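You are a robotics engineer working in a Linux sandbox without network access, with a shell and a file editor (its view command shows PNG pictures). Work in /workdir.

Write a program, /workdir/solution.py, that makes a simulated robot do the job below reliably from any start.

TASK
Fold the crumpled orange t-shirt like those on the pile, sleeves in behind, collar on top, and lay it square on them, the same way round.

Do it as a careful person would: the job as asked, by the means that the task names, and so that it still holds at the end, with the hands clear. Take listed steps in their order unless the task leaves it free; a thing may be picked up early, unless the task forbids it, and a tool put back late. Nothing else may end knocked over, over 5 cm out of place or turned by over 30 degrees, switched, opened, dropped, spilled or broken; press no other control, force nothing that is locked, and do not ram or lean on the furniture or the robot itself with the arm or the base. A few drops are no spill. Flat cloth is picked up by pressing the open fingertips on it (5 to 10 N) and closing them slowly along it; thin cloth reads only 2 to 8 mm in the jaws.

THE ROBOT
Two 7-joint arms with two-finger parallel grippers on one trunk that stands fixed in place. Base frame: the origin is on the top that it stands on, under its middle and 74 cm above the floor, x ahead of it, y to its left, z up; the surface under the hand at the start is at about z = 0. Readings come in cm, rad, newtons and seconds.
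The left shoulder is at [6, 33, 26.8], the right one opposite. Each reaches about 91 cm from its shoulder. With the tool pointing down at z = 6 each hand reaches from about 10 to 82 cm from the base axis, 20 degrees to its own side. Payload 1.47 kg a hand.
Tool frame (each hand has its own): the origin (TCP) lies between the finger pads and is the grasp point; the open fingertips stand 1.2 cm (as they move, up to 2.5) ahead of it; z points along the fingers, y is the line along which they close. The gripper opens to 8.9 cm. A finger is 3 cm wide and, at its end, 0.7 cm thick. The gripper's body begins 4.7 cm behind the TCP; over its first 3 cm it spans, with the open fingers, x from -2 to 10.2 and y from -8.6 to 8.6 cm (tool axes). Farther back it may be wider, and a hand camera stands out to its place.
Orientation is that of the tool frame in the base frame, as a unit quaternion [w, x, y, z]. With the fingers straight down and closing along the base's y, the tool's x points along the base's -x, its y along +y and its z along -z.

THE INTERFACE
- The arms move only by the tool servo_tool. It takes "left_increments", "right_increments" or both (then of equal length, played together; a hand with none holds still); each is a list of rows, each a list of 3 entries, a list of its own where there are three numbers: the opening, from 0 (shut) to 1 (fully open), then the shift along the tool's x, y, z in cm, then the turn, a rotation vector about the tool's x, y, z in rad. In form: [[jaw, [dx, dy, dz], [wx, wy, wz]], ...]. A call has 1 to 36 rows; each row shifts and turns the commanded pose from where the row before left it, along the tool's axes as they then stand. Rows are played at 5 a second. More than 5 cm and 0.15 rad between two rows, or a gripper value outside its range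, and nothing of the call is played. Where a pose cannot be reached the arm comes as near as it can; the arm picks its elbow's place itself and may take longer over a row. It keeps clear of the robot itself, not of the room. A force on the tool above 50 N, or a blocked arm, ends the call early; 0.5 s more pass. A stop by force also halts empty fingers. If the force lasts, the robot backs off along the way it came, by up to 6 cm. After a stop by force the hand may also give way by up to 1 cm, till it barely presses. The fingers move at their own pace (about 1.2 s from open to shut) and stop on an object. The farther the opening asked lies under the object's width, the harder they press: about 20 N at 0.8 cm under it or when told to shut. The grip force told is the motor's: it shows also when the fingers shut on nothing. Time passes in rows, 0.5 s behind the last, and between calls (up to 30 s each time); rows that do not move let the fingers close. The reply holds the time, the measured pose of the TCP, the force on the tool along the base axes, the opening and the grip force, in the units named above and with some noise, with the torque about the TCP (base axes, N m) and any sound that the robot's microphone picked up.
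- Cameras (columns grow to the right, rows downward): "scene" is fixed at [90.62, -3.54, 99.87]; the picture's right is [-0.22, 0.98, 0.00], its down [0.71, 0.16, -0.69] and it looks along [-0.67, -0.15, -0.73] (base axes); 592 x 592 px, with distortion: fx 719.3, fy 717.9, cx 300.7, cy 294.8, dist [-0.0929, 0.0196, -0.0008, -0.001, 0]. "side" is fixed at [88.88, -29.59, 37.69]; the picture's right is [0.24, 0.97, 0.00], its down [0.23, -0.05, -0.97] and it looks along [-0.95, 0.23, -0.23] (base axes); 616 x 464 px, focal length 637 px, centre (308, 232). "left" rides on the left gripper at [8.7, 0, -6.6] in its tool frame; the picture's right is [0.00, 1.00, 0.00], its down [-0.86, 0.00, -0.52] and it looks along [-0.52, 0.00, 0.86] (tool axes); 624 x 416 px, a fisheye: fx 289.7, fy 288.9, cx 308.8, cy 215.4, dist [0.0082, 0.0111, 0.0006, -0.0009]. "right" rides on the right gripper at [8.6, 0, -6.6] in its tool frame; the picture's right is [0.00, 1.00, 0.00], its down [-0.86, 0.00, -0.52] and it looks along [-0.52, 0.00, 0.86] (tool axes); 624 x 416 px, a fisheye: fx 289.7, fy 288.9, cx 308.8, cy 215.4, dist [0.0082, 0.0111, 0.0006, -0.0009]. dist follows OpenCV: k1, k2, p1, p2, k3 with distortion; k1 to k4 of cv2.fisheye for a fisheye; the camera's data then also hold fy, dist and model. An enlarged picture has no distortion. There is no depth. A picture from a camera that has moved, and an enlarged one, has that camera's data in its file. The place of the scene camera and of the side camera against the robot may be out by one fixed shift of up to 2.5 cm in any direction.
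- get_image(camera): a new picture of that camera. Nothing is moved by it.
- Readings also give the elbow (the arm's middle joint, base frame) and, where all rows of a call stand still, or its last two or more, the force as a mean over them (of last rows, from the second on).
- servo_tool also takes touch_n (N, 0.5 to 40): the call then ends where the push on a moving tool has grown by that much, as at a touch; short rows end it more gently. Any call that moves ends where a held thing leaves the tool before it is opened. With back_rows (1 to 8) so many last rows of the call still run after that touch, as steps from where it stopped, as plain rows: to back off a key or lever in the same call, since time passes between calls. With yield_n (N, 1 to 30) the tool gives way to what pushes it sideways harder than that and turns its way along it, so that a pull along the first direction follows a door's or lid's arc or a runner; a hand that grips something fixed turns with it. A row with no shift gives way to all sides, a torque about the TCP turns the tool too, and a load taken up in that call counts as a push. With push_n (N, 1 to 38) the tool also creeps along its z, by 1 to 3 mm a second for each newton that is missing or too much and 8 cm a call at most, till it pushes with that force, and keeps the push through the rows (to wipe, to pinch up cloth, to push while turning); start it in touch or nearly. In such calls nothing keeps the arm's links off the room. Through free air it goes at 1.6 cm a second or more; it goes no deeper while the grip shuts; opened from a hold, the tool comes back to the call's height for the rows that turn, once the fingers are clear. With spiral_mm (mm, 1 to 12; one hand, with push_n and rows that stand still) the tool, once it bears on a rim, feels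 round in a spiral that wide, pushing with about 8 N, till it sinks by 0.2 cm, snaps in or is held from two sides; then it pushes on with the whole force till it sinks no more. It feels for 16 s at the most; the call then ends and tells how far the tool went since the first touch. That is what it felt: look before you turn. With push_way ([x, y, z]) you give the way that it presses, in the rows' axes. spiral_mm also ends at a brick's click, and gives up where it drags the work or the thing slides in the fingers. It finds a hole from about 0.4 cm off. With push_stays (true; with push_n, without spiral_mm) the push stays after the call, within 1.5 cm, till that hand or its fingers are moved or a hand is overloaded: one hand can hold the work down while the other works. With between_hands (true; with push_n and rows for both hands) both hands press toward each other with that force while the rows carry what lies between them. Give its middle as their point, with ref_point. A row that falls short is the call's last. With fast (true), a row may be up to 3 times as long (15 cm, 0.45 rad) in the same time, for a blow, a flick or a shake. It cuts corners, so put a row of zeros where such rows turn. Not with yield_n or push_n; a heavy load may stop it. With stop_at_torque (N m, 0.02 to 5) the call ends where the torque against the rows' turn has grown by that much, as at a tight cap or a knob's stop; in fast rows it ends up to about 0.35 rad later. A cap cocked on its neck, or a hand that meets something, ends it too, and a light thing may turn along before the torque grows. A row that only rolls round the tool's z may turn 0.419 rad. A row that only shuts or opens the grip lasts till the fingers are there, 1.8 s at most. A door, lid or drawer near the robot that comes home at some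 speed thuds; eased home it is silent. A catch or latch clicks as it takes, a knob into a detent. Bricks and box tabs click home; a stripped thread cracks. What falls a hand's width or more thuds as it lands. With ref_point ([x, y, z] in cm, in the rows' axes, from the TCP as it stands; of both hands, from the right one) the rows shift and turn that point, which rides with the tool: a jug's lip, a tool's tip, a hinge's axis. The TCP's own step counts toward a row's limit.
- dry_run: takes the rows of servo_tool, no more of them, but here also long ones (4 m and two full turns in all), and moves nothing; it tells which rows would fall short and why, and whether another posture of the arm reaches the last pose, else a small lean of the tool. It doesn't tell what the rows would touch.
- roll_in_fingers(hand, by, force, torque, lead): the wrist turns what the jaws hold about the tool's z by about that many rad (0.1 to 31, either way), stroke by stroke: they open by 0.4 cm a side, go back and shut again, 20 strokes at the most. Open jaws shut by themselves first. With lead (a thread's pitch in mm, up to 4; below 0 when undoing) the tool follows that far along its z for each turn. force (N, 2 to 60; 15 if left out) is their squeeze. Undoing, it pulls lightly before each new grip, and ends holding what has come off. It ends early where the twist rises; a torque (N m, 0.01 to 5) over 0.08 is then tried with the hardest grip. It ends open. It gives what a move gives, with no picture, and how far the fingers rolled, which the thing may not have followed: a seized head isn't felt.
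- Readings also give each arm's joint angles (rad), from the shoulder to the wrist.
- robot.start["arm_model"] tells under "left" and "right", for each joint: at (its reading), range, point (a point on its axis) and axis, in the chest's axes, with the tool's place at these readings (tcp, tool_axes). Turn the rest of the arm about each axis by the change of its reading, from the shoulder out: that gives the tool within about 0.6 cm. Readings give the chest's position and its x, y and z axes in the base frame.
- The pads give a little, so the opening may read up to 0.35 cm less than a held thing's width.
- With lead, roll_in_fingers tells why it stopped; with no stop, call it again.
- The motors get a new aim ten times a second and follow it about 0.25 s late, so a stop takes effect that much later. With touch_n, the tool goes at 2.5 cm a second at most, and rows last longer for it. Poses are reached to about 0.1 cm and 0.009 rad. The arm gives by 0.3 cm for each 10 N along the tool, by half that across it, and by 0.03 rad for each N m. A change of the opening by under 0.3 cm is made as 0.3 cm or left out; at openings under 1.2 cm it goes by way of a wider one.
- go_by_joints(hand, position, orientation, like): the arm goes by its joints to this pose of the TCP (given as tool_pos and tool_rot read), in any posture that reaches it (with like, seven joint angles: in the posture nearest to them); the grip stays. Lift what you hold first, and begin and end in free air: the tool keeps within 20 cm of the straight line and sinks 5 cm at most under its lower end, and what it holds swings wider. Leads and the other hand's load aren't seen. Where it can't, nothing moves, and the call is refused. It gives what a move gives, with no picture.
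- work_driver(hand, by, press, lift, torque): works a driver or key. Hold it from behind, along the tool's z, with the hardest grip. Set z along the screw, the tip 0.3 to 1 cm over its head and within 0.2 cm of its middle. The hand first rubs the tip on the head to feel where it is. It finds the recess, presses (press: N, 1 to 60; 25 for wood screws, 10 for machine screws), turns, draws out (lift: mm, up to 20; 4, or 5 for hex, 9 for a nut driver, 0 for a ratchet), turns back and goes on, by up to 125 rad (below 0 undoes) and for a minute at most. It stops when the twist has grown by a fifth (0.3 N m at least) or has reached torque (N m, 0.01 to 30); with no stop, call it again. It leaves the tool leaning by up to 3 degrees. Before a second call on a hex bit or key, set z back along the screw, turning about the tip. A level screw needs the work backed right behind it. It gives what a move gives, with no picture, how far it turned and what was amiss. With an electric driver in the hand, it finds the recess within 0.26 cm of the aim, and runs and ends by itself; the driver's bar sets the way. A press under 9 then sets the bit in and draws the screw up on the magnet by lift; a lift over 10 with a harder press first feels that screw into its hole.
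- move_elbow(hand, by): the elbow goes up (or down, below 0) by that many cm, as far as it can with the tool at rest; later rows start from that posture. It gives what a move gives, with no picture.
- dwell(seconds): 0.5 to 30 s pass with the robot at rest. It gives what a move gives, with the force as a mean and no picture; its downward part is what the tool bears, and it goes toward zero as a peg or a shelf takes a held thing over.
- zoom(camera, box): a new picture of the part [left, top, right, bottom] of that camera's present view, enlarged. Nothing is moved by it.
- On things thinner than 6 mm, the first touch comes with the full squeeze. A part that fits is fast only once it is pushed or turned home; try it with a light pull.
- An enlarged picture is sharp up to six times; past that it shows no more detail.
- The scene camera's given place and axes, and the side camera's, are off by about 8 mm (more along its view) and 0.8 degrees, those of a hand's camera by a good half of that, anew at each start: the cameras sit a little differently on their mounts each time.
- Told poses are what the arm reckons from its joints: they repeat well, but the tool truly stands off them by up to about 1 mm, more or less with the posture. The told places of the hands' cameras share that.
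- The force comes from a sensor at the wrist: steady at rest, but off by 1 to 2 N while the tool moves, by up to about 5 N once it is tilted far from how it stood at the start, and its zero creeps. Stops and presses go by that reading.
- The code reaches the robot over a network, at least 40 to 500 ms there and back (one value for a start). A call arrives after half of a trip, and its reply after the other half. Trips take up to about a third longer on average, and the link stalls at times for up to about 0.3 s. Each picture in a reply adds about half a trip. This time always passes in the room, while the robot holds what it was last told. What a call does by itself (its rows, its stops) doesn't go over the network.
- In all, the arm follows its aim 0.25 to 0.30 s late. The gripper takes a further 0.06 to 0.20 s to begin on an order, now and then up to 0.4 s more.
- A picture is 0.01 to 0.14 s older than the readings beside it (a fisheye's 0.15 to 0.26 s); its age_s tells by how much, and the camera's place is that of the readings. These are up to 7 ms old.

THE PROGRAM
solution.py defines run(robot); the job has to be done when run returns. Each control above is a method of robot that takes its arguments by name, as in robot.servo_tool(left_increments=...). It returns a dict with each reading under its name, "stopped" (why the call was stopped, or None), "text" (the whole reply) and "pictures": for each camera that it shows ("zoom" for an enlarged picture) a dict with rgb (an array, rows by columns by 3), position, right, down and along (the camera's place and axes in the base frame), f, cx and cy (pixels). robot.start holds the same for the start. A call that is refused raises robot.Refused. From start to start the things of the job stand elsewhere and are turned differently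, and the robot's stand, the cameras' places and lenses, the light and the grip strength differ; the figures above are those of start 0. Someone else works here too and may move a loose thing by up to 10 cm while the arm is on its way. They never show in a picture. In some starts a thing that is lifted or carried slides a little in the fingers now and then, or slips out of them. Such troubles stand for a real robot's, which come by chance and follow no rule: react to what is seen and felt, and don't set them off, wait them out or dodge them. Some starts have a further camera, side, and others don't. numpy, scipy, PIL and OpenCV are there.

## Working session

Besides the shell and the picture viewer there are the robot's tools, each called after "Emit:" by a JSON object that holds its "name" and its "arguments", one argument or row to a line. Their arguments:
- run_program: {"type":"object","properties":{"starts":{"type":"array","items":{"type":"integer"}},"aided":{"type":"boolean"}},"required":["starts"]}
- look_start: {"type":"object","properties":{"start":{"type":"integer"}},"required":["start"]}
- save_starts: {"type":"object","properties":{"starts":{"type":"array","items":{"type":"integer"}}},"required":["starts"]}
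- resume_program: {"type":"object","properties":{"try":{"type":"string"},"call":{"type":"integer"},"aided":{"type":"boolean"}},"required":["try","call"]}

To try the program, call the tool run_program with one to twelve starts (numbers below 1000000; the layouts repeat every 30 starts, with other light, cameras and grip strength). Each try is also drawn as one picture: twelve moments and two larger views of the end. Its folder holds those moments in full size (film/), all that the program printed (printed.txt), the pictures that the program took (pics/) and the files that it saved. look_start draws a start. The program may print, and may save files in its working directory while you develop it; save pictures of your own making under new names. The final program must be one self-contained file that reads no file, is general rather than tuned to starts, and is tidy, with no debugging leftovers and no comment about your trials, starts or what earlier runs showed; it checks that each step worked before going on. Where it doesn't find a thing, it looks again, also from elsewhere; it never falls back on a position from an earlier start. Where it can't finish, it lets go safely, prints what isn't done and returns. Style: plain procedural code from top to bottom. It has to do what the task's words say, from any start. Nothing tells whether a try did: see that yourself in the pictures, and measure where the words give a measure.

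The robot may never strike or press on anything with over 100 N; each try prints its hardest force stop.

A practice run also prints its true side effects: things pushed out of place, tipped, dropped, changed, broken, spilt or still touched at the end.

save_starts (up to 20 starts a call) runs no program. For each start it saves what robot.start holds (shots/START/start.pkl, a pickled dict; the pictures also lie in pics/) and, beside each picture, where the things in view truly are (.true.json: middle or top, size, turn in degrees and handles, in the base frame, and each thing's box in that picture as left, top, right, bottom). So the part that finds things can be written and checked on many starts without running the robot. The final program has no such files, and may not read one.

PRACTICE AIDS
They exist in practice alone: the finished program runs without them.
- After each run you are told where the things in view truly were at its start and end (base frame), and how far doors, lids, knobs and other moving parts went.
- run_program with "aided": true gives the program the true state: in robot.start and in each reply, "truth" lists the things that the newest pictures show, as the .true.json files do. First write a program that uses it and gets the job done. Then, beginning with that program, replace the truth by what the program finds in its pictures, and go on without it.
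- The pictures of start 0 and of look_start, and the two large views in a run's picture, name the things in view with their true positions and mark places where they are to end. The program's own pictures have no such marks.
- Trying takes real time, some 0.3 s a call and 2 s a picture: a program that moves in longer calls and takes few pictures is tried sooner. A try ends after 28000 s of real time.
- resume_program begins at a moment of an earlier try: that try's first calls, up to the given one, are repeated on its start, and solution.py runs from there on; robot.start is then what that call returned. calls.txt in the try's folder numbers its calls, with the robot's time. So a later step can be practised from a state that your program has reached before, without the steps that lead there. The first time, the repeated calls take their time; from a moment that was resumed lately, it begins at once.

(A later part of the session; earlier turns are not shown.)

View /workdir/dev/a.png

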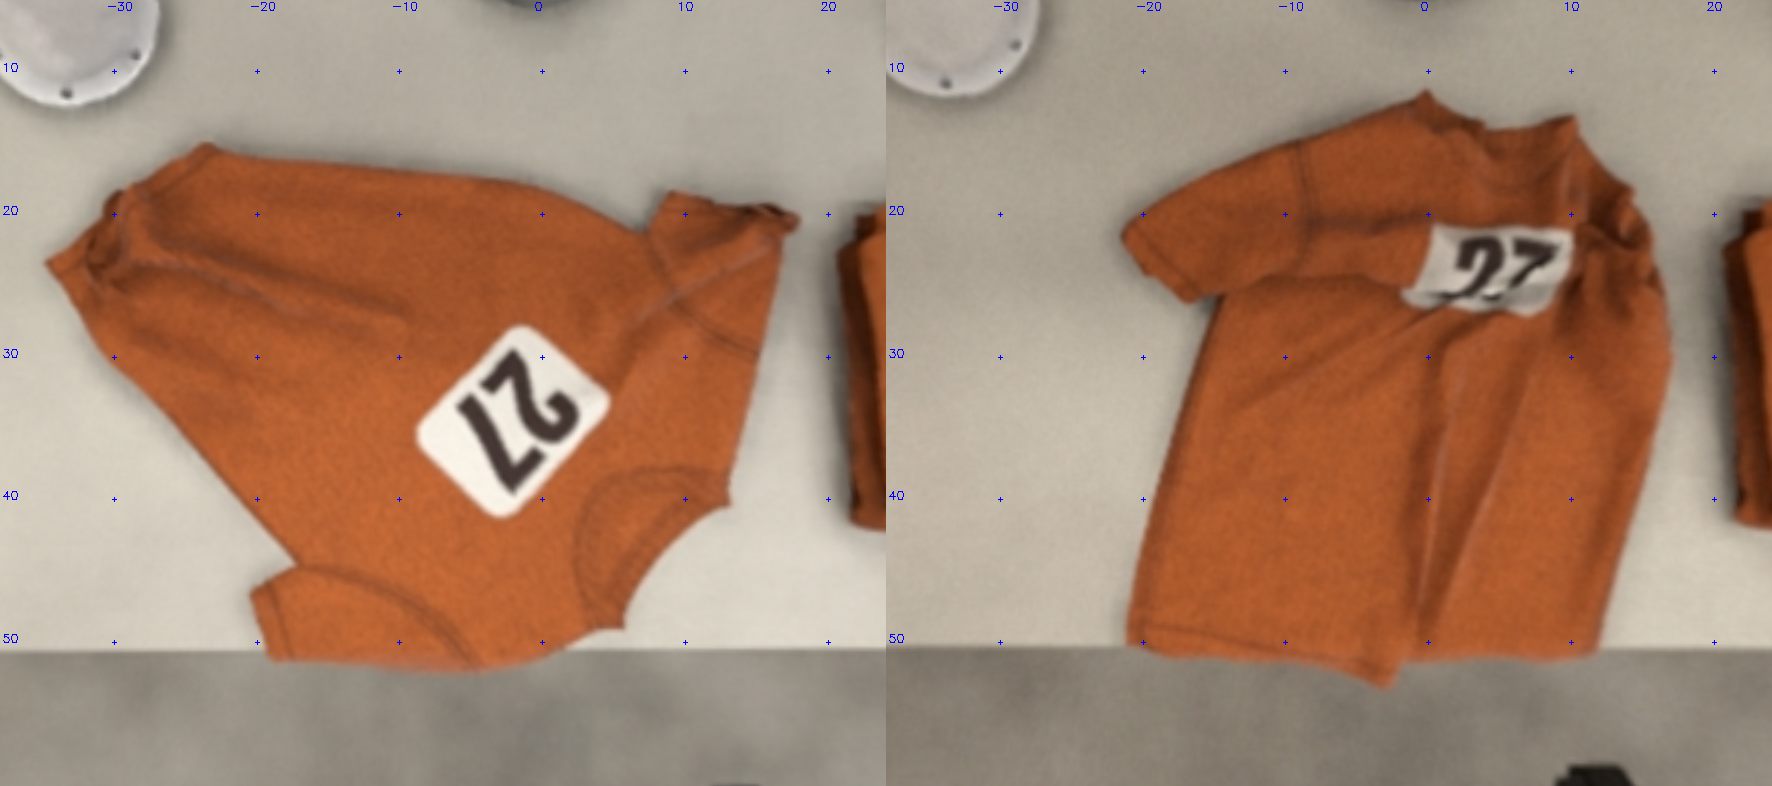

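```bash
cd /workdir; ls; ls dev runs; cat dev/p1_motion.py
```

```text
dev
pics
runs
shots
solution.py
start0
dev:
a.png
a.py
cam.py
e1.py
e2.py
e3.py
fake.py
kin.py
lib0.py
m_left.png
m_right.png
m_scene.png
mont.py
p0_dev.py
p1_motion.py
p2_view.py
sheet.py

runs:
003_start0
004_start0
004_start27
004_start28
004_start3
005_start12
006_start0
006_start10
006_start19
006_start2
006_start20
006_start21
006_start23
006_start27
006_start3
006_start6
006_start7
006_start8
import numpy as np
import cv2
from scipy import ndimage
from scipy.spatial.transform import Rotation as Rot

# A pose is [x, y, z, yaw, lean x, lean y, jaw] in cm and degrees. With no lean the fingers point
# straight down; the lean is the way that the wrist tips over. Yaw is not wrapped.
HANDS = ("left", "right")
SIDE = {"left": 1, "right": -1}
FINGERS_DOWN = np.diag([-1.0, 1.0, -1.0])
# Balls that cover an arm which stands straight up: link, place from the shoulder, radius.
ARM_BALLS = np.array([
    (0, 0, 0, -24, 6), (0, 0, 0, -18, 4.8), (0, 0, 0, -12, 4.8), (1, 0, -1, -5, 5), (1, 0, -2, 0, 5),
    (2, 0, 8, 0, 5), (2, 0, 8, 8, 5), (2, 0, 2, 13, 5), (3, 0, 0, 19, 5), (3, 3, -4, 25, 5),
    (3, 5.2, -5, 29.3, 5), (4, 5.2, 5, 29.3, 5), (4, 2, 7, 35, 5), (4, -2.5, 7, 40, 4.5),
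    (4, -2.5, 0, 42, 4.8), (5, -2.5, -1, 49, 4.6), (5, -2.5, -5, 56, 4), (5, -2.5, -6.5, 63.6, 4.2),
    (6, -2.5, 1, 63.6, 4.6), (6, -10.1, 0, 62, 4.6), (6, -10.1, 0, 68, 4.4)])
# Balls that cover a gripper, in the tool frame: place, shift along y when fully open, radius.
HAND_BALLS = np.array([
    (0, 0, -14, 0, 4.5), (0, 2.5, -9, 0, 4), (0, -2.5, -9, 0, 4), (-4.5, 0, -9, 0, 2.6), (5, 0, -10, 0, 2),
    (8.7, 0, -7.5, 0, 2.4), (0, 3, -4, 3.8, 1.8), (0, -3, -4, -3.8, 1.8), (0, 0.5, 0, 4.4, 1.5),
    (0, -0.5, 0, -4.4, 1.5)])
RADII = np.r_[ARM_BALLS[:, 4], HAND_BALLS[:, 4]]
MAST = np.array([(0, 0, 1, 4.8), (1, 0, 9, 4), (-5, 0, 9, 3.5)] + [(-0.1 * z, 0, z, 2.5) for z in range(14, 95, 4)])

W = {}  # what is known at present: the robot, its last readings, the room


def learn_arms(start):
    """Works out each arm's joint axes in the posture where all joints read zero."""
    W["arm"] = {}
    for hand in HANDS:
        model = start["arm_model"][hand]
        axes = np.array(model["axis"], float)
        arm = {"axes": axes / np.linalg.norm(axes, axis=1, keepdims=True), "range": np.array(model["range"]),
               "points": np.array(model["point"]) + start["chest position"]}
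        turns, shifts = link_frames(arm, -np.array(model["at"])[None])
        turns, shifts = turns[0], shifts[0]
        arm["points"] = np.einsum("kij,kj->ki", turns[:7], arm["points"]) + shifts[:7]
        arm["axes"] = np.einsum("kij,kj->ki", turns[:7], arm["axes"])
        arm["tcp"] = turns[7] @ (np.array(model["tcp"]) + start["chest position"]) + shifts[7]
        arm["tool"] = turns[7] @ np.array(model["tool_axes"]).T
        W["arm"][hand] = arm


def link_frames(arm, q):
    """The turn and shift of every link for each row of joint angles."""
    turns, shifts = [np.tile(np.eye(3), (len(q), 1, 1))], [np.zeros((len(q), 3))]
    for k in range(7):
        cross = np.cross(np.eye(3), arm["axes"][k])
        angle = q[:, k, None, None]
        turn = np.eye(3) + np.sin(angle) * cross + (1 - np.cos(angle)) * (cross @ cross)
        shifts.append(shifts[-1] + np.einsum("nij,nj->ni", turns[-1], arm["points"][k] - turn @ arm["points"][k]))
        turns.append(turns[-1] @ turn)
    return np.stack(turns, 1), np.stack(shifts, 1)


def orientation(poses):
    poses = np.atleast_2d(poses)
    lean = np.radians(np.c_[-poses[:, 5], poses[:, 4], np.zeros(len(poses))])
    return Rot.from_rotvec(lean) * Rot.from_euler("z", poses[:, 3], degrees=True) * Rot.from_matrix(FINGERS_DOWN)


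def tool_turn(hand):
    return Rot.from_quat(np.roll(W["now"][hand + "_tool_rot"], -1))


def joints(hand):
    return np.array(W["now"][hand + "_joint angles"], float)


def foot(hand):
    return W["arm"][hand]["points"][0, :2]


def pose_of(hand):
    """The measured pose, with the yaw counted on as far as the last joint is wound."""
    place, turn = np.array(W["now"][hand + "_tool_pos"], float), tool_turn(hand)
    up = turn.apply([0, 0, -1])
    lean = up[:2] / max(np.hypot(*up[:2]), 1e-9) * np.degrees(np.arccos(np.clip(up[2], -1, 1)))
    across = Rot.from_rotvec(np.radians([lean[1], -lean[0], 0])).apply(turn.apply([0, 1, 0]))
    yaw = np.degrees(np.arctan2(-across[0], across[1]))
    reach = place[:2] + 25 * up[:2] - foot(hand)
    wound = np.degrees(np.arctan2(reach[1], reach[0]) + SIDE[hand] * joints(hand)[6]) + 180
    return np.r_[place, yaw + 360 * round((wound - yaw) / 360), lean, W["jaw"][hand]]


def follow(hand, q, paths):
    """Joint angles along each path as the servo picks them, and how far it misses each pose."""
    arm, q = W["arm"][hand], np.tile(q, (len(paths), 1))
    angles, misses = [], []
    for poses in paths.transpose(1, 0, 2):
        aim = orientation(poses).as_matrix()
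        for _ in range(3):
            turns, shifts = link_frames(arm, q)
            tcp = turns[:, 7] @ arm["tcp"] + shifts[:, 7]
            axes = np.einsum("nkij,kj->nki", turns[:, :7], arm["axes"])
            points = np.einsum("nkij,kj->nki", turns[:, :7], arm["points"]) + shifts[:, :7]
            twist = Rot.from_matrix(aim @ (turns[:, 7] @ arm["tool"]).transpose(0, 2, 1)).as_rotvec()
            error = np.c_[(poses[:, :3] - tcp) / 100, twist]
            jacobian = np.concatenate([np.cross(axes, tcp[:, None] - points) / 100, axes], 2)
            gram = jacobian.transpose(0, 2, 1) @ jacobian + 1e-4 * np.eye(6)
            q = q + np.clip(jacobian @ np.linalg.solve(gram, error[..., None]), -0.5, 0.5)[..., 0]
        angles.append(q)
        misses.append(100 * np.linalg.norm(error[:, :3], axis=1))
    return np.stack(angles, 1), np.stack(misses, 1)


def balls(hand, q, jaw):
    """The centres of the balls that cover arm and gripper, for each row of joint angles."""
    arm = W["arm"][hand]
    turns, shifts = link_frames(arm, q)
    link = np.r_[ARM_BALLS[:, 0], np.full(len(HAND_BALLS), 7)].astype(int)
    local = HAND_BALLS[:, :3] + jaw[:, None, None] * np.outer(HAND_BALLS[:, 3], [0, 1, 0])
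    rest = np.concatenate([np.tile(ARM_BALLS[:, 1:4] + arm["points"][0], (len(q), 1, 1)),
                           local @ arm["tool"].T + arm["tcp"]], 1)
    return np.einsum("nkij,nkj->nki", turns[:, link], rest) + shifts[:, link]


def gaps(a, a_radii, b, b_radii):
    """The least gap between two sets of balls."""
    squares = (a * a).sum(-1)[..., :, None] + (b * b).sum(-1)[..., None, :] - 2 * a @ np.swapaxes(b, -1, -2)
    return (np.sqrt(np.maximum(squares, 0)) - a_radii[:, None] - b_radii).min((-1, -2))


def room_for(hand, paths):
    """For each path: the balls along it and the room, in cm, that it leaves to limits and obstacles."""
    q, miss = follow(hand, joints(hand), paths)
    c = balls(hand, q.reshape(-1, 7), paths[..., 6].ravel()).reshape(*q.shape[:2], -1, 3)
    low, high = W["arm"][hand]["range"].T
    rooms = {
        "reach": 4 - 10 * miss,
        "joints": 25 * np.minimum(q - low, high - q).min(-1),
        "self": np.minimum(gaps(c[..., 16:, :], RADII[16:], c[..., :8, :], RADII[:8]),
                           gaps(c[..., 21:, :], RADII[21:], c[..., 8:15, :], RADII[8:15])),
        "mast": gaps(c[..., 5:, :], RADII[5:], MAST[:, :3], MAST[:, 3]),
        "walls": np.minimum(c[..., 0] - RADII - W["walls"][0], W["walls"][1] - c[..., 0] - RADII).min(-1),
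        "table": 2 * (c[..., 5:-2, 2] - RADII[5:-2]).min(-1),
        "things": gaps(c[..., 5:-2, :], RADII[5:-2], W["things"][:, :3], W["things"][:, 3]) + 1}
    W["why"] = {k: v for k, v in rooms.items()}  #DEV
    return c, np.min(list(rooms.values()), 0).min(1)


def spread(hand, routes, counts):
    """Fills in the poses between the corners of each route, from where the hand stands."""
    corners = np.concatenate([np.tile(pose_of(hand), (len(routes), 1, 1)), routes], 1)
    return np.concatenate([a[:, None] + (b - a)[:, None] * (np.arange(1, n + 1) / n)[:, None]
                           for a, b, n in zip(corners.transpose(1, 0, 2), routes.transpose(1, 0, 2), counts)], 1)


def leg_rows(routes, step, turn):
    """How many rows each leg of the routes takes at so many cm and degrees a row."""
    counts = 1
    for hand, options in routes.items():
        legs = np.diff(np.concatenate([np.tile(pose_of(hand), (len(options), 1, 1)), options], 1), axis=1)
        need = np.maximum(np.linalg.norm(legs[..., :3], axis=-1) / step, np.linalg.norm(legs[..., 3:6], axis=-1) / turn)
        counts = np.maximum(counts, np.ceil(need.max(0)).astype(int))
    return counts


def choose(options):
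    """Picks a route for each hand from its list of (route, cost). Gives the routes, their room and their score."""
    routes = {hand: np.array([route for route, _ in options[hand]], float) for hand in HANDS}
    counts = leg_rows(routes, 7, 30)
    centres, rooms, costs, best = {}, {}, {}, {}
    why = {}  #DEV
    for hand in HANDS:
        c, room = room_for(hand, spread(hand, routes[hand], counts))
        cost = np.array([cost for _, cost in options[hand]], float)
        best[hand] = np.argsort(cost - np.minimum(room, 3))[:14]
        centres[hand], rooms[hand], costs[hand] = c[best[hand]], room[best[hand]], cost[best[hand]]
        why[hand] = W["why"]  #DEV
    apart = np.array([gaps(c, RADII, centres["right"], RADII).min(1) for c in centres["left"]]) - 1
    room = np.minimum(apart, np.minimum.outer(rooms["left"], rooms["right"]))
    score = np.minimum(room, 3) + 2 * np.minimum(room - 1, 0) - np.add.outer(costs["left"], costs["right"])
    picks = np.unravel_index(score.argmax(), score.shape)
    W["explain"] = "apart %.1f " % apart[picks] + " ".join("%s:%s" % (h[0], ",".join("%s %.1f@%d" % (k, v[best[h][i]].min(), np.searchsorted(np.cumsum(counts), v[best[h][i]].argmin() + 1)) for k, v in why[h].items() if v[best[h][i]].min() < 2.5)) for h, i in zip(HANDS, picks))  #DEV
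    return {hand: routes[hand][best[hand][i]] for hand, i in zip(HANDS, picks)}, room[picks], score[picks]


def move(routes, step=4.8, turn=8.0, rows=1, **options):
    """Plays the hands' routes together, at least `rows` rows to a leg. False if the robot stopped short."""
    routes = {hand: np.array(route, float).reshape(1, -1, 7) for hand, route in routes.items()}
    counts = np.maximum(leg_rows(routes, step, turn), rows)
    paths = {hand: spread(hand, route, counts)[0] for hand, route in routes.items()}
    for first in range(0, counts.sum(), 36):
        increments = {}
        for hand, path in paths.items():
            part = path[first:first + 36]
            turns = Rot.concatenate([tool_turn(hand), orientation(part)])
            shifts = turns[:-1].inv().apply(np.diff(np.vstack([pose_of(hand)[:3], part[:, :3]]), axis=0))
            twists = (turns[:-1].inv() * turns[1:]).as_rotvec()
            shifts[0] *= min(1, 4.95 / max(np.linalg.norm(shifts[0]), 1e-9)) if step < 5 else 1
            twists[0] *= min(1, 0.149 / max(np.linalg.norm(twists[0]), 1e-9)) if turn < 9 else 1
            increments[hand + "_increments"] = [[float(np.clip(jaw, 0, 1)), s.tolist(), t.tolist()]
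                                                for jaw, s, t in zip(part[:, 6], shifts, twists)]
            W["jaw"][hand] = float(part[-1, 6])
        W["now"] = W["robot"].servo_tool(**increments, **options)
        note_reply(paths)  #DEV
        if W["now"]["stopped"] or "out of reach" in W["now"]["text"]:
            return False
    return True


def changed(pose, **parts):
    """A copy of the pose with some of xy, z, yaw, lean and jaw replaced."""
    pose = np.array(pose, float)
    for name, where in (("xy", slice(0, 2)), ("z", 2), ("yaw", 3), ("lean", slice(4, 6)), ("jaw", 6)):
        if name in parts:
            pose[where] = parts[name]
    return pose


def heading(degrees):
    return np.array([np.cos(np.radians(degrees)), np.sin(np.radians(degrees))])


def bearing(vector):
    return np.degrees(np.arctan2(vector[1], vector[0]))


def unit(vector):
    return np.asarray(vector, float) / max(np.linalg.norm(vector), 1e-9)


def normal(vector):
    return np.array([-vector[1], vector[0]])
```

```bash
cd /workdir; cat dev/p0_dev.py dev/p2_view.py dev/e3.py; cat dev/fake.py; cat dev/cam.py dev/sheet.py
```

```text
import time as _time, pickle as _pickle
_T0 = _time.time()
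def log(*a):
    with open("log.txt", "a") as f:
        print("[%5.1f %4.0f]" % (W["now"]["time"], _time.time() - _T0), *a, file=f)
def note_reply(paths=None):
    n = W["now"]
    log("   ", *["%s %s g%.2f F%s" % (h[0], np.round(pose_of(h)[:6], 1).tolist(), n[h + "_finger_gap"], n[h + "_ft_force"]) for h in (paths or HANDS)])
    for l in n["text"].split("\n"):
        if "reach" in l or "stopp" in l or "sound" in l or "heard" in l:
            log("    !!", l)
def truth():
    for t in W.get("truth") or []:
        if t["name"] == "orange t-shirt":
            return t
def keep(name, image):
    W["kept"] = W.get("kept", 0) + 1
    cv2.imwrite("v%02d_%s.png" % (W["kept"], name), image[:, :, ::-1] if image.ndim == 3 else image)
def start_id(robot):
    ids = IDS
    p = np.array(robot.start["left_tool_pos"] + robot.start["right_tool_pos"])
    return int(np.argmin(np.linalg.norm(np.array(ids) - p, axis=1)))
IDS = [[38.83, 5.23, 32.39, 40.5, -36.6, 28.96], [46.22, 2.26, 30.47, 34.26, -31.12, 35.69], [38.93, 4.39, 30.16, 45.87, -43.17, 28.98], [46.25, -1.87, 35.98, 42.48, -34.94, 30.66], [38.79, -5.26, 29.04, 41.56, -47.56, 34.35], [38.46, -7.33, 33.71, 40.67, -44.2, 28.57], [39.06, -2.67, 35.45, 37.1, -43.67, 30.26], [49.11, 1.58, 31.29, 42.64, -45.25, 32.78], [53.83, -2.22, 26.16, 42.32, -48.48, 32.9], [38.71, -5.88, 31.0, 37.78, -51.77, 35.28], [48.85, 3.41, 26.74, 44.14, -46.5, 28.18], [31.95, -2.87, 36.68, 40.65, -49.55, 29.57], [38.54, -6.91, 34.78, 41.8, -48.52, 27.9], [41.72, 20.03, 31.31, 36.69, -13.68, 36.27], [36.5, 14.16, 36.08, 42.66, -17.89, 27.89], [35.49, 16.52, 33.05, 36.28, -14.76, 32.55], [46.66, 20.85, 26.18, 42.69, -17.97, 27.01], [46.27, -1.86, 35.39, 34.18, -45.37, 34.69], [46.24, -2.01, 32.89, 40.37, -51.8, 31.95], [38.88, -4.73, 29.6, 41.49, -48.83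, 29.57], [46.3, -1.92, 28.72, 31.49, -46.46, 28.82], [39.01, 3.44, 31.14, 36.56, -28.33, 35.58], [45.57, -8.14, 25.97, 33.25, -51.33, 36.75], [38.94, 4.31, 32.47, 45.03, -36.76, 27.5], [42.98, 17.11, 29.65, 44.12, -13.74, 27.5], [31.79, -3.89, 36.65, 38.27, -51.37, 35.12], [40.07, 23.19, 33.9, 41.42, -20.65, 31.22], [46.26, 2.81, 35.17, 38.05, -37.48, 30.49], [46.17, 3.2, 26.36, 33.98, -31.4, 35.17], [42.58, 18.07, 30.44, 37.66, -10.65, 36.11]]


CELL = 0.25  # cm to a cell of the map of the table; rows run along x, columns along y
MAP_FROM = np.array([-25.0, -80.0])
MAP_SHAPE = (400, 600)
LOOK = {"left": np.array([37, 15, 46, 0, 14, 0, 1.0]), "right": np.array([37, -15, 46, 360, 14, 0, 1.0])}
PARK = {"left": np.array([38, 42, 36, 40, 0, 0, 1.0]), "right": np.array([38, -42, 36, 320, 0, 0, 1.0])}


def take_picture(camera):
    reply = W["robot"].get_image(camera=camera)
    W["truth"] = reply.get("truth")  #DEV
    return reply["pictures"][camera]


def project(picture, points):
    """Pixel places of points in a hand camera's picture or in an enlarged one."""
    offset = np.asarray(points, float) - picture["position"]
    x, y, z = offset @ picture["right"], offset @ picture["down"], offset @ picture["along"]
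    if picture.get("model") == "fisheye":
        radius = np.hypot(x, y) + 1e-9
        angle = np.arctan2(radius, z)
        scale = angle * np.polyval(np.r_[picture["dist"][::-1], 1], angle ** 2) / radius
    else:
        scale = 1 / np.maximum(z, 1e-3)
    return np.stack([picture["cx"] + picture["f"] * x * scale,
                     picture["cy"] + picture.get("fy", picture["f"]) * y * scale], -1)


def to_place(cells):
    return MAP_FROM + CELL * np.asarray(cells, float)


def to_cell(places):
    return (np.asarray(places, float) - MAP_FROM) / CELL


def top_view(picture, height):
    """The picture as a map of the level at that height."""
    places = to_place(np.indices(MAP_SHAPE).transpose(1, 2, 0))
    pixels = project(picture, np.dstack([places, np.full(MAP_SHAPE, height)])).astype(np.float32)
    return cv2.remap(np.ascontiguousarray(picture["rgb"]), pixels[..., 0], pixels[..., 1], cv2.INTER_LINEAR)


def orange(view):
    red, green, blue = cv2.GaussianBlur(view, (0, 0), 0.8).astype(float).transpose(2, 0, 1) + 1
    return (green < 0.6 * red) & (blue < 0.45 * red) & (red > 30)


def tip_reach(jaw):
    return 2.5 - 1.3 * jaw ** 3


def begin(robot):
    W.update(robot=robot, now=robot.start, truth=robot.start.get("truth"), walls=[-18, 200], things=np.array([[200, 0, 0, 1.0]]))
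    W["jaw"] = {h: 0.0 if robot.start[h + "_finger_gap"] < 1.5 else min(1.0, robot.start[h + "_finger_gap"] / 8.88) for h in HANDS}
    learn_arms(robot.start)


def go_look(first=False):
    if first:
        move({h: changed(pose_of(h), xy=(36, 15 if h == "left" else min(-15, pose_of(h)[1])), z=36) for h in HANDS})
        move({"right": changed(pose_of("right"), xy=(36, -25), yaw=pose_of("right")[3])})
        move({"right": changed(pose_of("right"), yaw=360)}, turn=24, step=14, fast=True)
        move(LOOK)
    else:
        up = {h: changed(pose_of(h), z=max(pose_of(h)[2], 18)) for h in HANDS}
        opts = {h: [([up[h], mid, LOOK[h]], 0.2 * i) for i, mid in enumerate([(up[h] + LOOK[h]) / 2, changed((up[h] + LOOK[h]) / 2, xy=(36, 20 * SIDE[h])), changed(up[h], xy=(36, 20 * SIDE[h]), z=30), changed(LOOK[h], xy=(36, 35 * SIDE[h]), z=30, lean=0)])] for h in HANDS}
        r, room, _ = choose(opts); log("back", round(room, 1), W["explain"])
        move(r, turn=16, step=9, fast=True)
    for h in HANDS:
        like = [0.45, 0.0, 0.0, 1.4, 0, 2.0, -2.7]
        q = orientation(LOOK[h]).as_quat()[0]
        if np.abs(joints(h)[2]) > 0.25:
            W["now"] = W["robot"].go_by_joints(hand=h, position=LOOK[h][:3].tolist(), orientation=np.roll(q, 1).tolist(), like=like)
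    log("look", joints("left"), joints("right"))


def look(name):
    views = [top_view(take_picture(h), 0.8) for h in HANDS]
    keep(name, np.hstack([v[80:340, 80:480] for v in views]))
    log(name, truth())
    m = orange(views[0]) & orange(views[1])
    m[:90] = False
    lab, n = ndimage.label(ndimage.binary_fill_holes(m))
    c = to_cell(truth()["centre"][:2])
    sizes = ndimage.sum(m, lab, range(1, n + 1)); cs = np.array(ndimage.center_of_mass(m, lab, range(1, n + 1)))
    k = np.argmin(np.linalg.norm(cs - c, axis=1) + 1000 * (sizes < 500))
    return to_place(np.argwhere(lab == k + 1))


def pinch_options(hand, xy, across, jaw=0.5):
    out = []
    for yaw in (across - 90) % 180 + np.array([-180, 0, 180, 360]):
        want = bearing(xy - foot(hand)) + 180
        if abs(yaw - want) > 175:
            continue
        for tilt in (0, 20, -15, 35):
            lean = tilt * heading(yaw)
            out.append((np.r_[xy, tip_reach(jaw) * np.cos(np.radians(tilt)) + 1.5 * np.sin(np.radians(abs(tilt))) + 1.0, yaw, lean, jaw], abs(tilt) / 30))
    return out


def above(pose, by=9):
    return changed(pose, z=pose[2] + by)


def shut(hands, press=7):
    move({h: pose_of(h) for h in hands}, rows=2, push_n=press)
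    move({h: changed(pose_of(h), jaw=0) for h in hands}, rows=3, push_n=press)


def hang1(xy, across):
    best = None
    for h in HANDS:
        s = SIDE[h]; other = HANDS[s > 0]
        y0, y1 = (-36, 17) if h == "right" else (15, -38)
        opts = []
        for p, cost in pinch_options(h, xy, across):
            for lean in (15, 35):
                for x in (34, 38):
                    top = changed(p, xy=(x, y0), z=59, lean=lean * unit(foot(h) - [x, y0]), jaw=0)
                    end = changed(p, xy=(33, y1), z=4.5, lean=0, jaw=0)
                    opts.append(([changed(above(p, 22), xy=(p[:2] + [34, 0]) / 2), above(p), p, changed(above(p, 14), jaw=0), top, changed((top + end) / 2, z=27), end], cost))
        r, room, score = choose({h: opts, other: [([changed(PARK[other], xy=(36, 45 * -s))] * 7, 0)]})
        log(h, round(room, 1), W["explain"])
        if best is None or score > best[0]:
            best = score, h, r
    _, h, r = best
    move({k: r[k][:2] for k in HANDS}, turn=16, step=9, fast=True)
    move({h: r[h][2]})
    shut([h])
    move({h: r[h][3:]})
    move({h: [changed(pose_of(h), jaw=0.5), changed(above(pose_of(h), 8), jaw=0.5)]}, rows=2)


def hang2(points, acrosses, width, z=50, x0=46, x1=20, yc=-6, name="hang"):
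    best = None
    for order in ((0, 1), (1, 0)):
        opts = {}
        for h, i in zip(HANDS, order):
            opts[h] = []
            for p, cost in pinch_options(h, points[i], acrosses[i]):
                turn = (90 - bearing(points[order[0]] - points[order[1]]) + 180) % 360 - 180
                for lean in (0, 15):
                    for endlean in (0, 25, 40):
                        top = changed(p, xy=(x0, yc + SIDE[h] * width / 2), z=z, yaw=p[3] + turn, lean=(-lean, 0), jaw=0)
                        end = changed(top, xy=(x1, top[1]), z=4.5, lean=(endlean, 0))
                        opts[h].append(([changed(above(p, 22), xy=(p[:2] + [34, 15 * SIDE[h]]) / 2), above(p), p, changed(above(p, 14), jaw=0), top, end], cost + endlean / 60))
        r, room, score = choose(opts)
        log(order, round(room, 1), W["explain"])
        if best is None or score > best[0]:
            best = score, r, room
    _, r, room = best
    if room < -1.5:
        log("no room"); return False
    move({k: r[k][:2] for k in HANDS}, turn=16, step=9, fast=True)
    move({k: r[k][2] for k in HANDS})
    shut(HANDS)
    move({k: r[k][3:5] for k in HANDS})
    top = {k: r[k][4] for k in HANDS}
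    move({k: changed(top[k], xy=(x0, top[k][1] + 9 * SIDE[k])) for k in HANDS}, step=0.5, touch_n=3)
    p = take_picture("scene"); log("stretched", truth())
    y = {k: pose_of(k)[1] - 0.7 * SIDE[k] for k in HANDS}
    move({k: [changed(r[k][4], xy=(x0, y[k]), z=z - 10), changed(r[k][5], xy=(x1, y[k]))] for k in HANDS})
    move({h: [changed(pose_of(h), jaw=0.5), changed(above(pose_of(h), 8), jaw=0.5)] for h in HANDS}, rows=2)
    return True


def inset(cloth, way, by=2.5):
    """The place `by` inside the cloth's farthest point along the way."""
    tip = cloth[np.argmax(cloth @ way)]
    near = cloth[np.linalg.norm(cloth - tip, axis=1) < 5]
    inward = unit(near.mean(0) - tip)
    return tip + by * inward, bearing(inward)


def ends(cloth):
    hull = cv2.convexHull(cloth.astype(np.float32))[:, 0]
    d = np.linalg.norm(hull[:, None] - hull, axis=2)
    i, j = np.unravel_index(d.argmax(), d.shape)
    way = unit(hull[i] - hull[j])
    return inset(cloth, way), inset(cloth, -way)


def own(cloth, k):
    tip = np.array(truth()["own_corners"][k][:2])
    near = cloth[np.linalg.norm(cloth - tip, axis=1) < 5]
    inward = unit(near.mean(0) - tip)
    return tip + 2.0 * inward, bearing(inward)


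def run(robot):
    begin(robot)
    sid = start_id(robot)
    var = {0: "hem_hems", 2: "hem_hems", 3: "slv_ends", 7: "slv_ends", 8: "slv_slvs", 27: "slv_slvs", 10: "hem_ends", 21: "hem_ends", 6: "top_ends", 19: "top_ends", 23: "slv_hem_hems", 20: "slv_ends"}[sid]
    if sid in (6, 19, 20):
        W["walls"] = [-100, 63]
    go_look(True)
    cloth = look("heap")
    t = truth(); c = np.array(t["centre"][:2]); u = unit(np.array(t["own_corners"][3][:2]) - c)
    if var.startswith("hem"):
        hang1(c + 10 * normal(u) - 3 * u, bearing(u))
    elif var.startswith("slv"):
        hang1(c + 12.5 * u, bearing(u))
    else:
        hang1(c, 90)
    go_look(); cloth = look("one")
    if var == "top_ends":
        a, b = ends(cloth)
        far = a if abs(a[0][1] - 17) > abs(b[0][1] - 17) else b
        hang1(*far); go_look(); cloth = look("two")
    if var == "slv_hem_hems":
        hang1(*own(cloth, 1)); go_look(); cloth = look("two")
    if var.endswith("ends"):
        a, b = ends(cloth); w = 42
    elif var.endswith("hems"):
        a, b = own(cloth, 0), own(cloth, 1); w = 22
    else:
        a, b = own(cloth, 2), own(cloth, 3); w = 42
    if hang2((a[0], b[0]), (a[1], b[1]), w, x0=48 if sid in (6, 19, 20) else 54, x1=22 if w > 30 else 16):
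        go_look(); cloth = look("laid")
    print(var)
"""Kinematic stand-in for the robot, to shake out errors before a real try."""
import pickle, sys, json, os, numpy as np
from scipy.spatial.transform import Rotation as Rot
class Fake:
    class Refused(Exception): pass
    def __init__(s,G,sid):
        s.G=G; s.start=pickle.load(open(f'/workdir/shots/{sid}/start.pkl','rb'))
        s.start['truth']=json.load(open(f'/workdir/shots/{sid}/pics/000_scene.true.json'))['things']; s.now=dict(s.start); s.pics=None
    def servo_tool(s,**k):
        G=s.G; n=dict(s.now)
        for h in G['HANDS']:
            rows=k.get(h+'_increments')
            if not rows: continue
            assert len(rows)<=36
            p=np.array(n[h+'_tool_pos'],float); r=Rot.from_quat(np.roll(n[h+'_tool_rot'],-1)); path=[]
            for j,d,w in rows:
                f=3 if k.get('fast') else 1
                assert np.linalg.norm(d)<=5*f and np.linalg.norm(w)<=0.15*f+1e-9 and 0<=j<=1,(d,w,j)
                p=p+r.apply(d); r=r*Rot.from_rotvec(w)
                up=r.apply([0,0,-1]); lean=up[:2]/max(np.hypot(*up[:2]),1e-9)*np.degrees(np.arccos(np.clip(up[2],-1,1)))
                a=Rot.from_rotvec(np.radians([lean[1],-lean[0],0])).apply(r.apply([0,1,0]))
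                path.append(np.r_[p,np.degrees(np.arctan2(-a[0],a[1])),lean,j])
            q,miss=G['follow'](h,np.array(n[h+'_joint angles']),np.array(path)[None])
            n[h+'_joint angles']=q[0,-1].tolist(); n[h+'_tool_pos']=p.tolist(); n[h+'_tool_rot']=np.roll(r.as_quat(),1).tolist(); n[h+'_finger_gap']=max(0.35,8.88*j); T=len(rows)*0.2+0.7
        n['time']+=T; n['text']=''; s.now=n; return n
    def go_by_joints(s,hand,position,orientation,like):
        G=s.G; n=dict(s.now); q,_=G['follow'](hand,np.array(like,float),np.tile(G['LOOK'][hand],(1,4,1))); n[hand+'_joint angles']=q[0,-1].tolist(); s.now=n; return n
    def get_image(s,camera):
        return dict(s.now,pictures=s.pics or s.start['pictures'],truth=s.start['truth'])
def load(path='/workdir/solution.py'):
    G={}; exec(compile(open(path).read(),path,'exec'),G); return G
import numpy as np, cv2, json
def load(path):
    p=json.load(open(path[:-4]+'.json')); p={k:(np.array(v) if isinstance(v,list) else v) for k,v in p.items()}
    p['rgb']=cv2.imread(path)[:,:,::-1].copy(); return p
def project(pic,P):
    P=np.asarray(P,float); d=P-pic['position']
    x,y,z=d@pic['right'],d@pic['down'],d@pic['along']
    m=pic.get('model')
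    if m=='fisheye':
        r=np.hypot(x,y)+1e-9; t=np.arctan2(r,z); k=pic['dist']
        s=t*(1+k[0]*t**2+k[1]*t**4+k[2]*t**6+k[3]*t**8)/r; a,b=x*s,y*s
    else:
        z=np.maximum(z,1e-3); a,b=x/z,y/z
        if m=='radial':
            k=pic['dist']; r2=np.minimum(a*a+b*b,2); s=1+k[0]*r2+k[1]*r2**2+k[4]*r2**3
            a,b=a*s+2*k[2]*a*b+k[3]*(r2+2*a*a),b*s+k[2]*(r2+2*b*b)+2*k[3]*a*b
    return np.stack([pic['cx']+pic['f']*a,pic['cy']+pic.get('fy',pic['f'])*b],-1)
def top(pic,x0=-25,x1=75,y0=-85,y1=85,res=0.2,z=0,grid=True):
    X,Y=np.meshgrid(np.arange(x0,x1,res),np.arange(y0,y1,res),indexing='ij')
    uv=project(pic,np.stack([X,Y,X*0+z],-1)).astype(np.float32)
    im=cv2.remap(pic['rgb'],uv[...,0],uv[...,1],cv2.INTER_LINEAR)[:,:,::-1].copy()
    if grid:
        for x in range(int(np.ceil(x0/10))*10,int(x1),10):
            cv2.putText(im,str(x),(2,int((x-x0)/res)),0,0.4,(255,0,0),1)
            for y in range(int(np.ceil(y0/10))*10,int(y1),10):
                cv2.drawMarker(im,(int((y-y0)/res),int((x-x0)/res)),(255,0,0),cv2.MARKER_CROSS,5,1)
        for y in range(int(np.ceil(y0/10))*10,int(y1),10): cv2.putText(im,str(y),(int((y-y0)/res)-8,10),0,0.4,(255,0,0),1)
    return im
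import sys,glob,cv2,numpy as np
run=sys.argv[1]; pat=sys.argv[2]; cols=int(sys.argv[3]); half=len(sys.argv)>4 and sys.argv[4]=='h'; sc=float(sys.argv[5]) if len(sys.argv)>5 else 1
ims=[]
for d in sorted(glob.glob(f'runs/{run}_*'),key=lambda d:int(d.split('start')[-1].split('_')[0])):
    for p in pat.split(','):
        for f in sorted(glob.glob(f'{d}/{p}')):
            im=cv2.imread(f)
            if half: im=im[:,im.shape[1]//2:]
            im=cv2.resize(im,None,fx=sc,fy=sc,interpolation=cv2.INTER_AREA) if sc!=1 else im.copy()
            cv2.putText(im,d.split('start')[-1]+' '+f.split('/')[-1][:-4],(3,14),0,0.5,(255,0,0),1); ims.append(im)
h=max(i.shape[0] for i in ims); w=max(i.shape[1] for i in ims)
ims=[cv2.copyMakeBorder(i,0,h-i.shape[0],0,w-i.shape[1],0) for i in ims]
while len(ims)%cols: ims.append(ims[0]*0)
cv2.imwrite('dev/a.png',np.vstack([np.hstack(ims[i:i+cols]) for i in range(0,len(ims),cols)]))
```

```bash
cd /workdir; python3 dev/sheet.py 006 'v0[1-9]*.png' 6 h 0.75; ls runs/006_start3 runs/006_start3/pics; cat runs/006_start3/calls.txt | cut -c1-160; cat shots/0/pics/000_scene.true.json | head -c 2500
```

```text
runs/006_start3:
calls.txt
film
film.png
log.txt
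pics
printed.txt
solution.py
v01_heap.png
v02_one.png
v03_laid.png

runs/006_start3/pics:
000_left.json
000_left.png
000_right.json
000_right.png
000_scene.json
000_scene.png
000_side.json
000_side.png
007_left.json
007_left.png
008_right.json
008_right.png
021_left.json
021_left.png
022_right.json
022_right.png
031_scene.json
031_scene.png
036_left.json
036_left.png
037_right.json
037_right.png
1 2.4 s servo_tool
2 3.6 s servo_tool
3 7.4 s servo_tool
4 9.4 s servo_tool
5 11.6 s go_by_joints
6 11.6 s get_image
7 11.7 s get_image
8 15.2 s servo_tool
9 16.1 s servo_tool
10 17.1 s servo_tool
11 24.7 s servo_tool
12 31.5 s servo_tool
13 33.5 s servo_tool
14 37.6 s servo_tool
15 39.0 s go_by_joints
16 39.0 s get_image
17 39.1 s get_image
18 42.4 s servo_tool
19 43.5 s servo_tool
20 44.5 s servo_tool
21 47.9 s servo_tool
22 50.9 s servo_tool
23 52.6 s servo_tool
24 52.7 s get_image
25 55.9 s servo_tool
26 58.9 s servo_tool
27 61.7 s servo_tool
28 61.8 s get_image
29 61.9 s get_image
{"time_s": 0.0, "things": [{"name": "orange t-shirt", "centre": [22.5, -9.4, 2.6], "corners": [[21.6, 3.9, 3.0], [11.1, -13.1, 0.3], [24.1, -24.3, 0.8], [34.9, -5.8, 0.6]], "top_z": 8.0, "own_corners": [[28.0, -7.0, 0.6], [25.4, -11.7, 0.2], [21.5, -6.1, 0.1], [22.9, -24.0, 0.7]], "lies_open": 0.21, "neck": [18.6, -13.3, 0.2], "box": [274, 369, 452, 498]}, {"name": "folded orange t-shirt", "centre": [30.7, 32.1, 3.1], "size": [21.5, 24.4, 2.1], "yaw": 91.0, "tilt": 0, "foot_top_z": [2.1, 4.1], "box": [561, 439, 605, 580]}, {"name": "folded orange t-shirt", "centre": [31.0, 31.7, 1.0], "size": [21.5, 24.4, 2.1], "yaw": 89.0, "tilt": 0, "foot_top_z": [-0.2, 2.2], "box": [557, 447, 605, 590]}]}
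```

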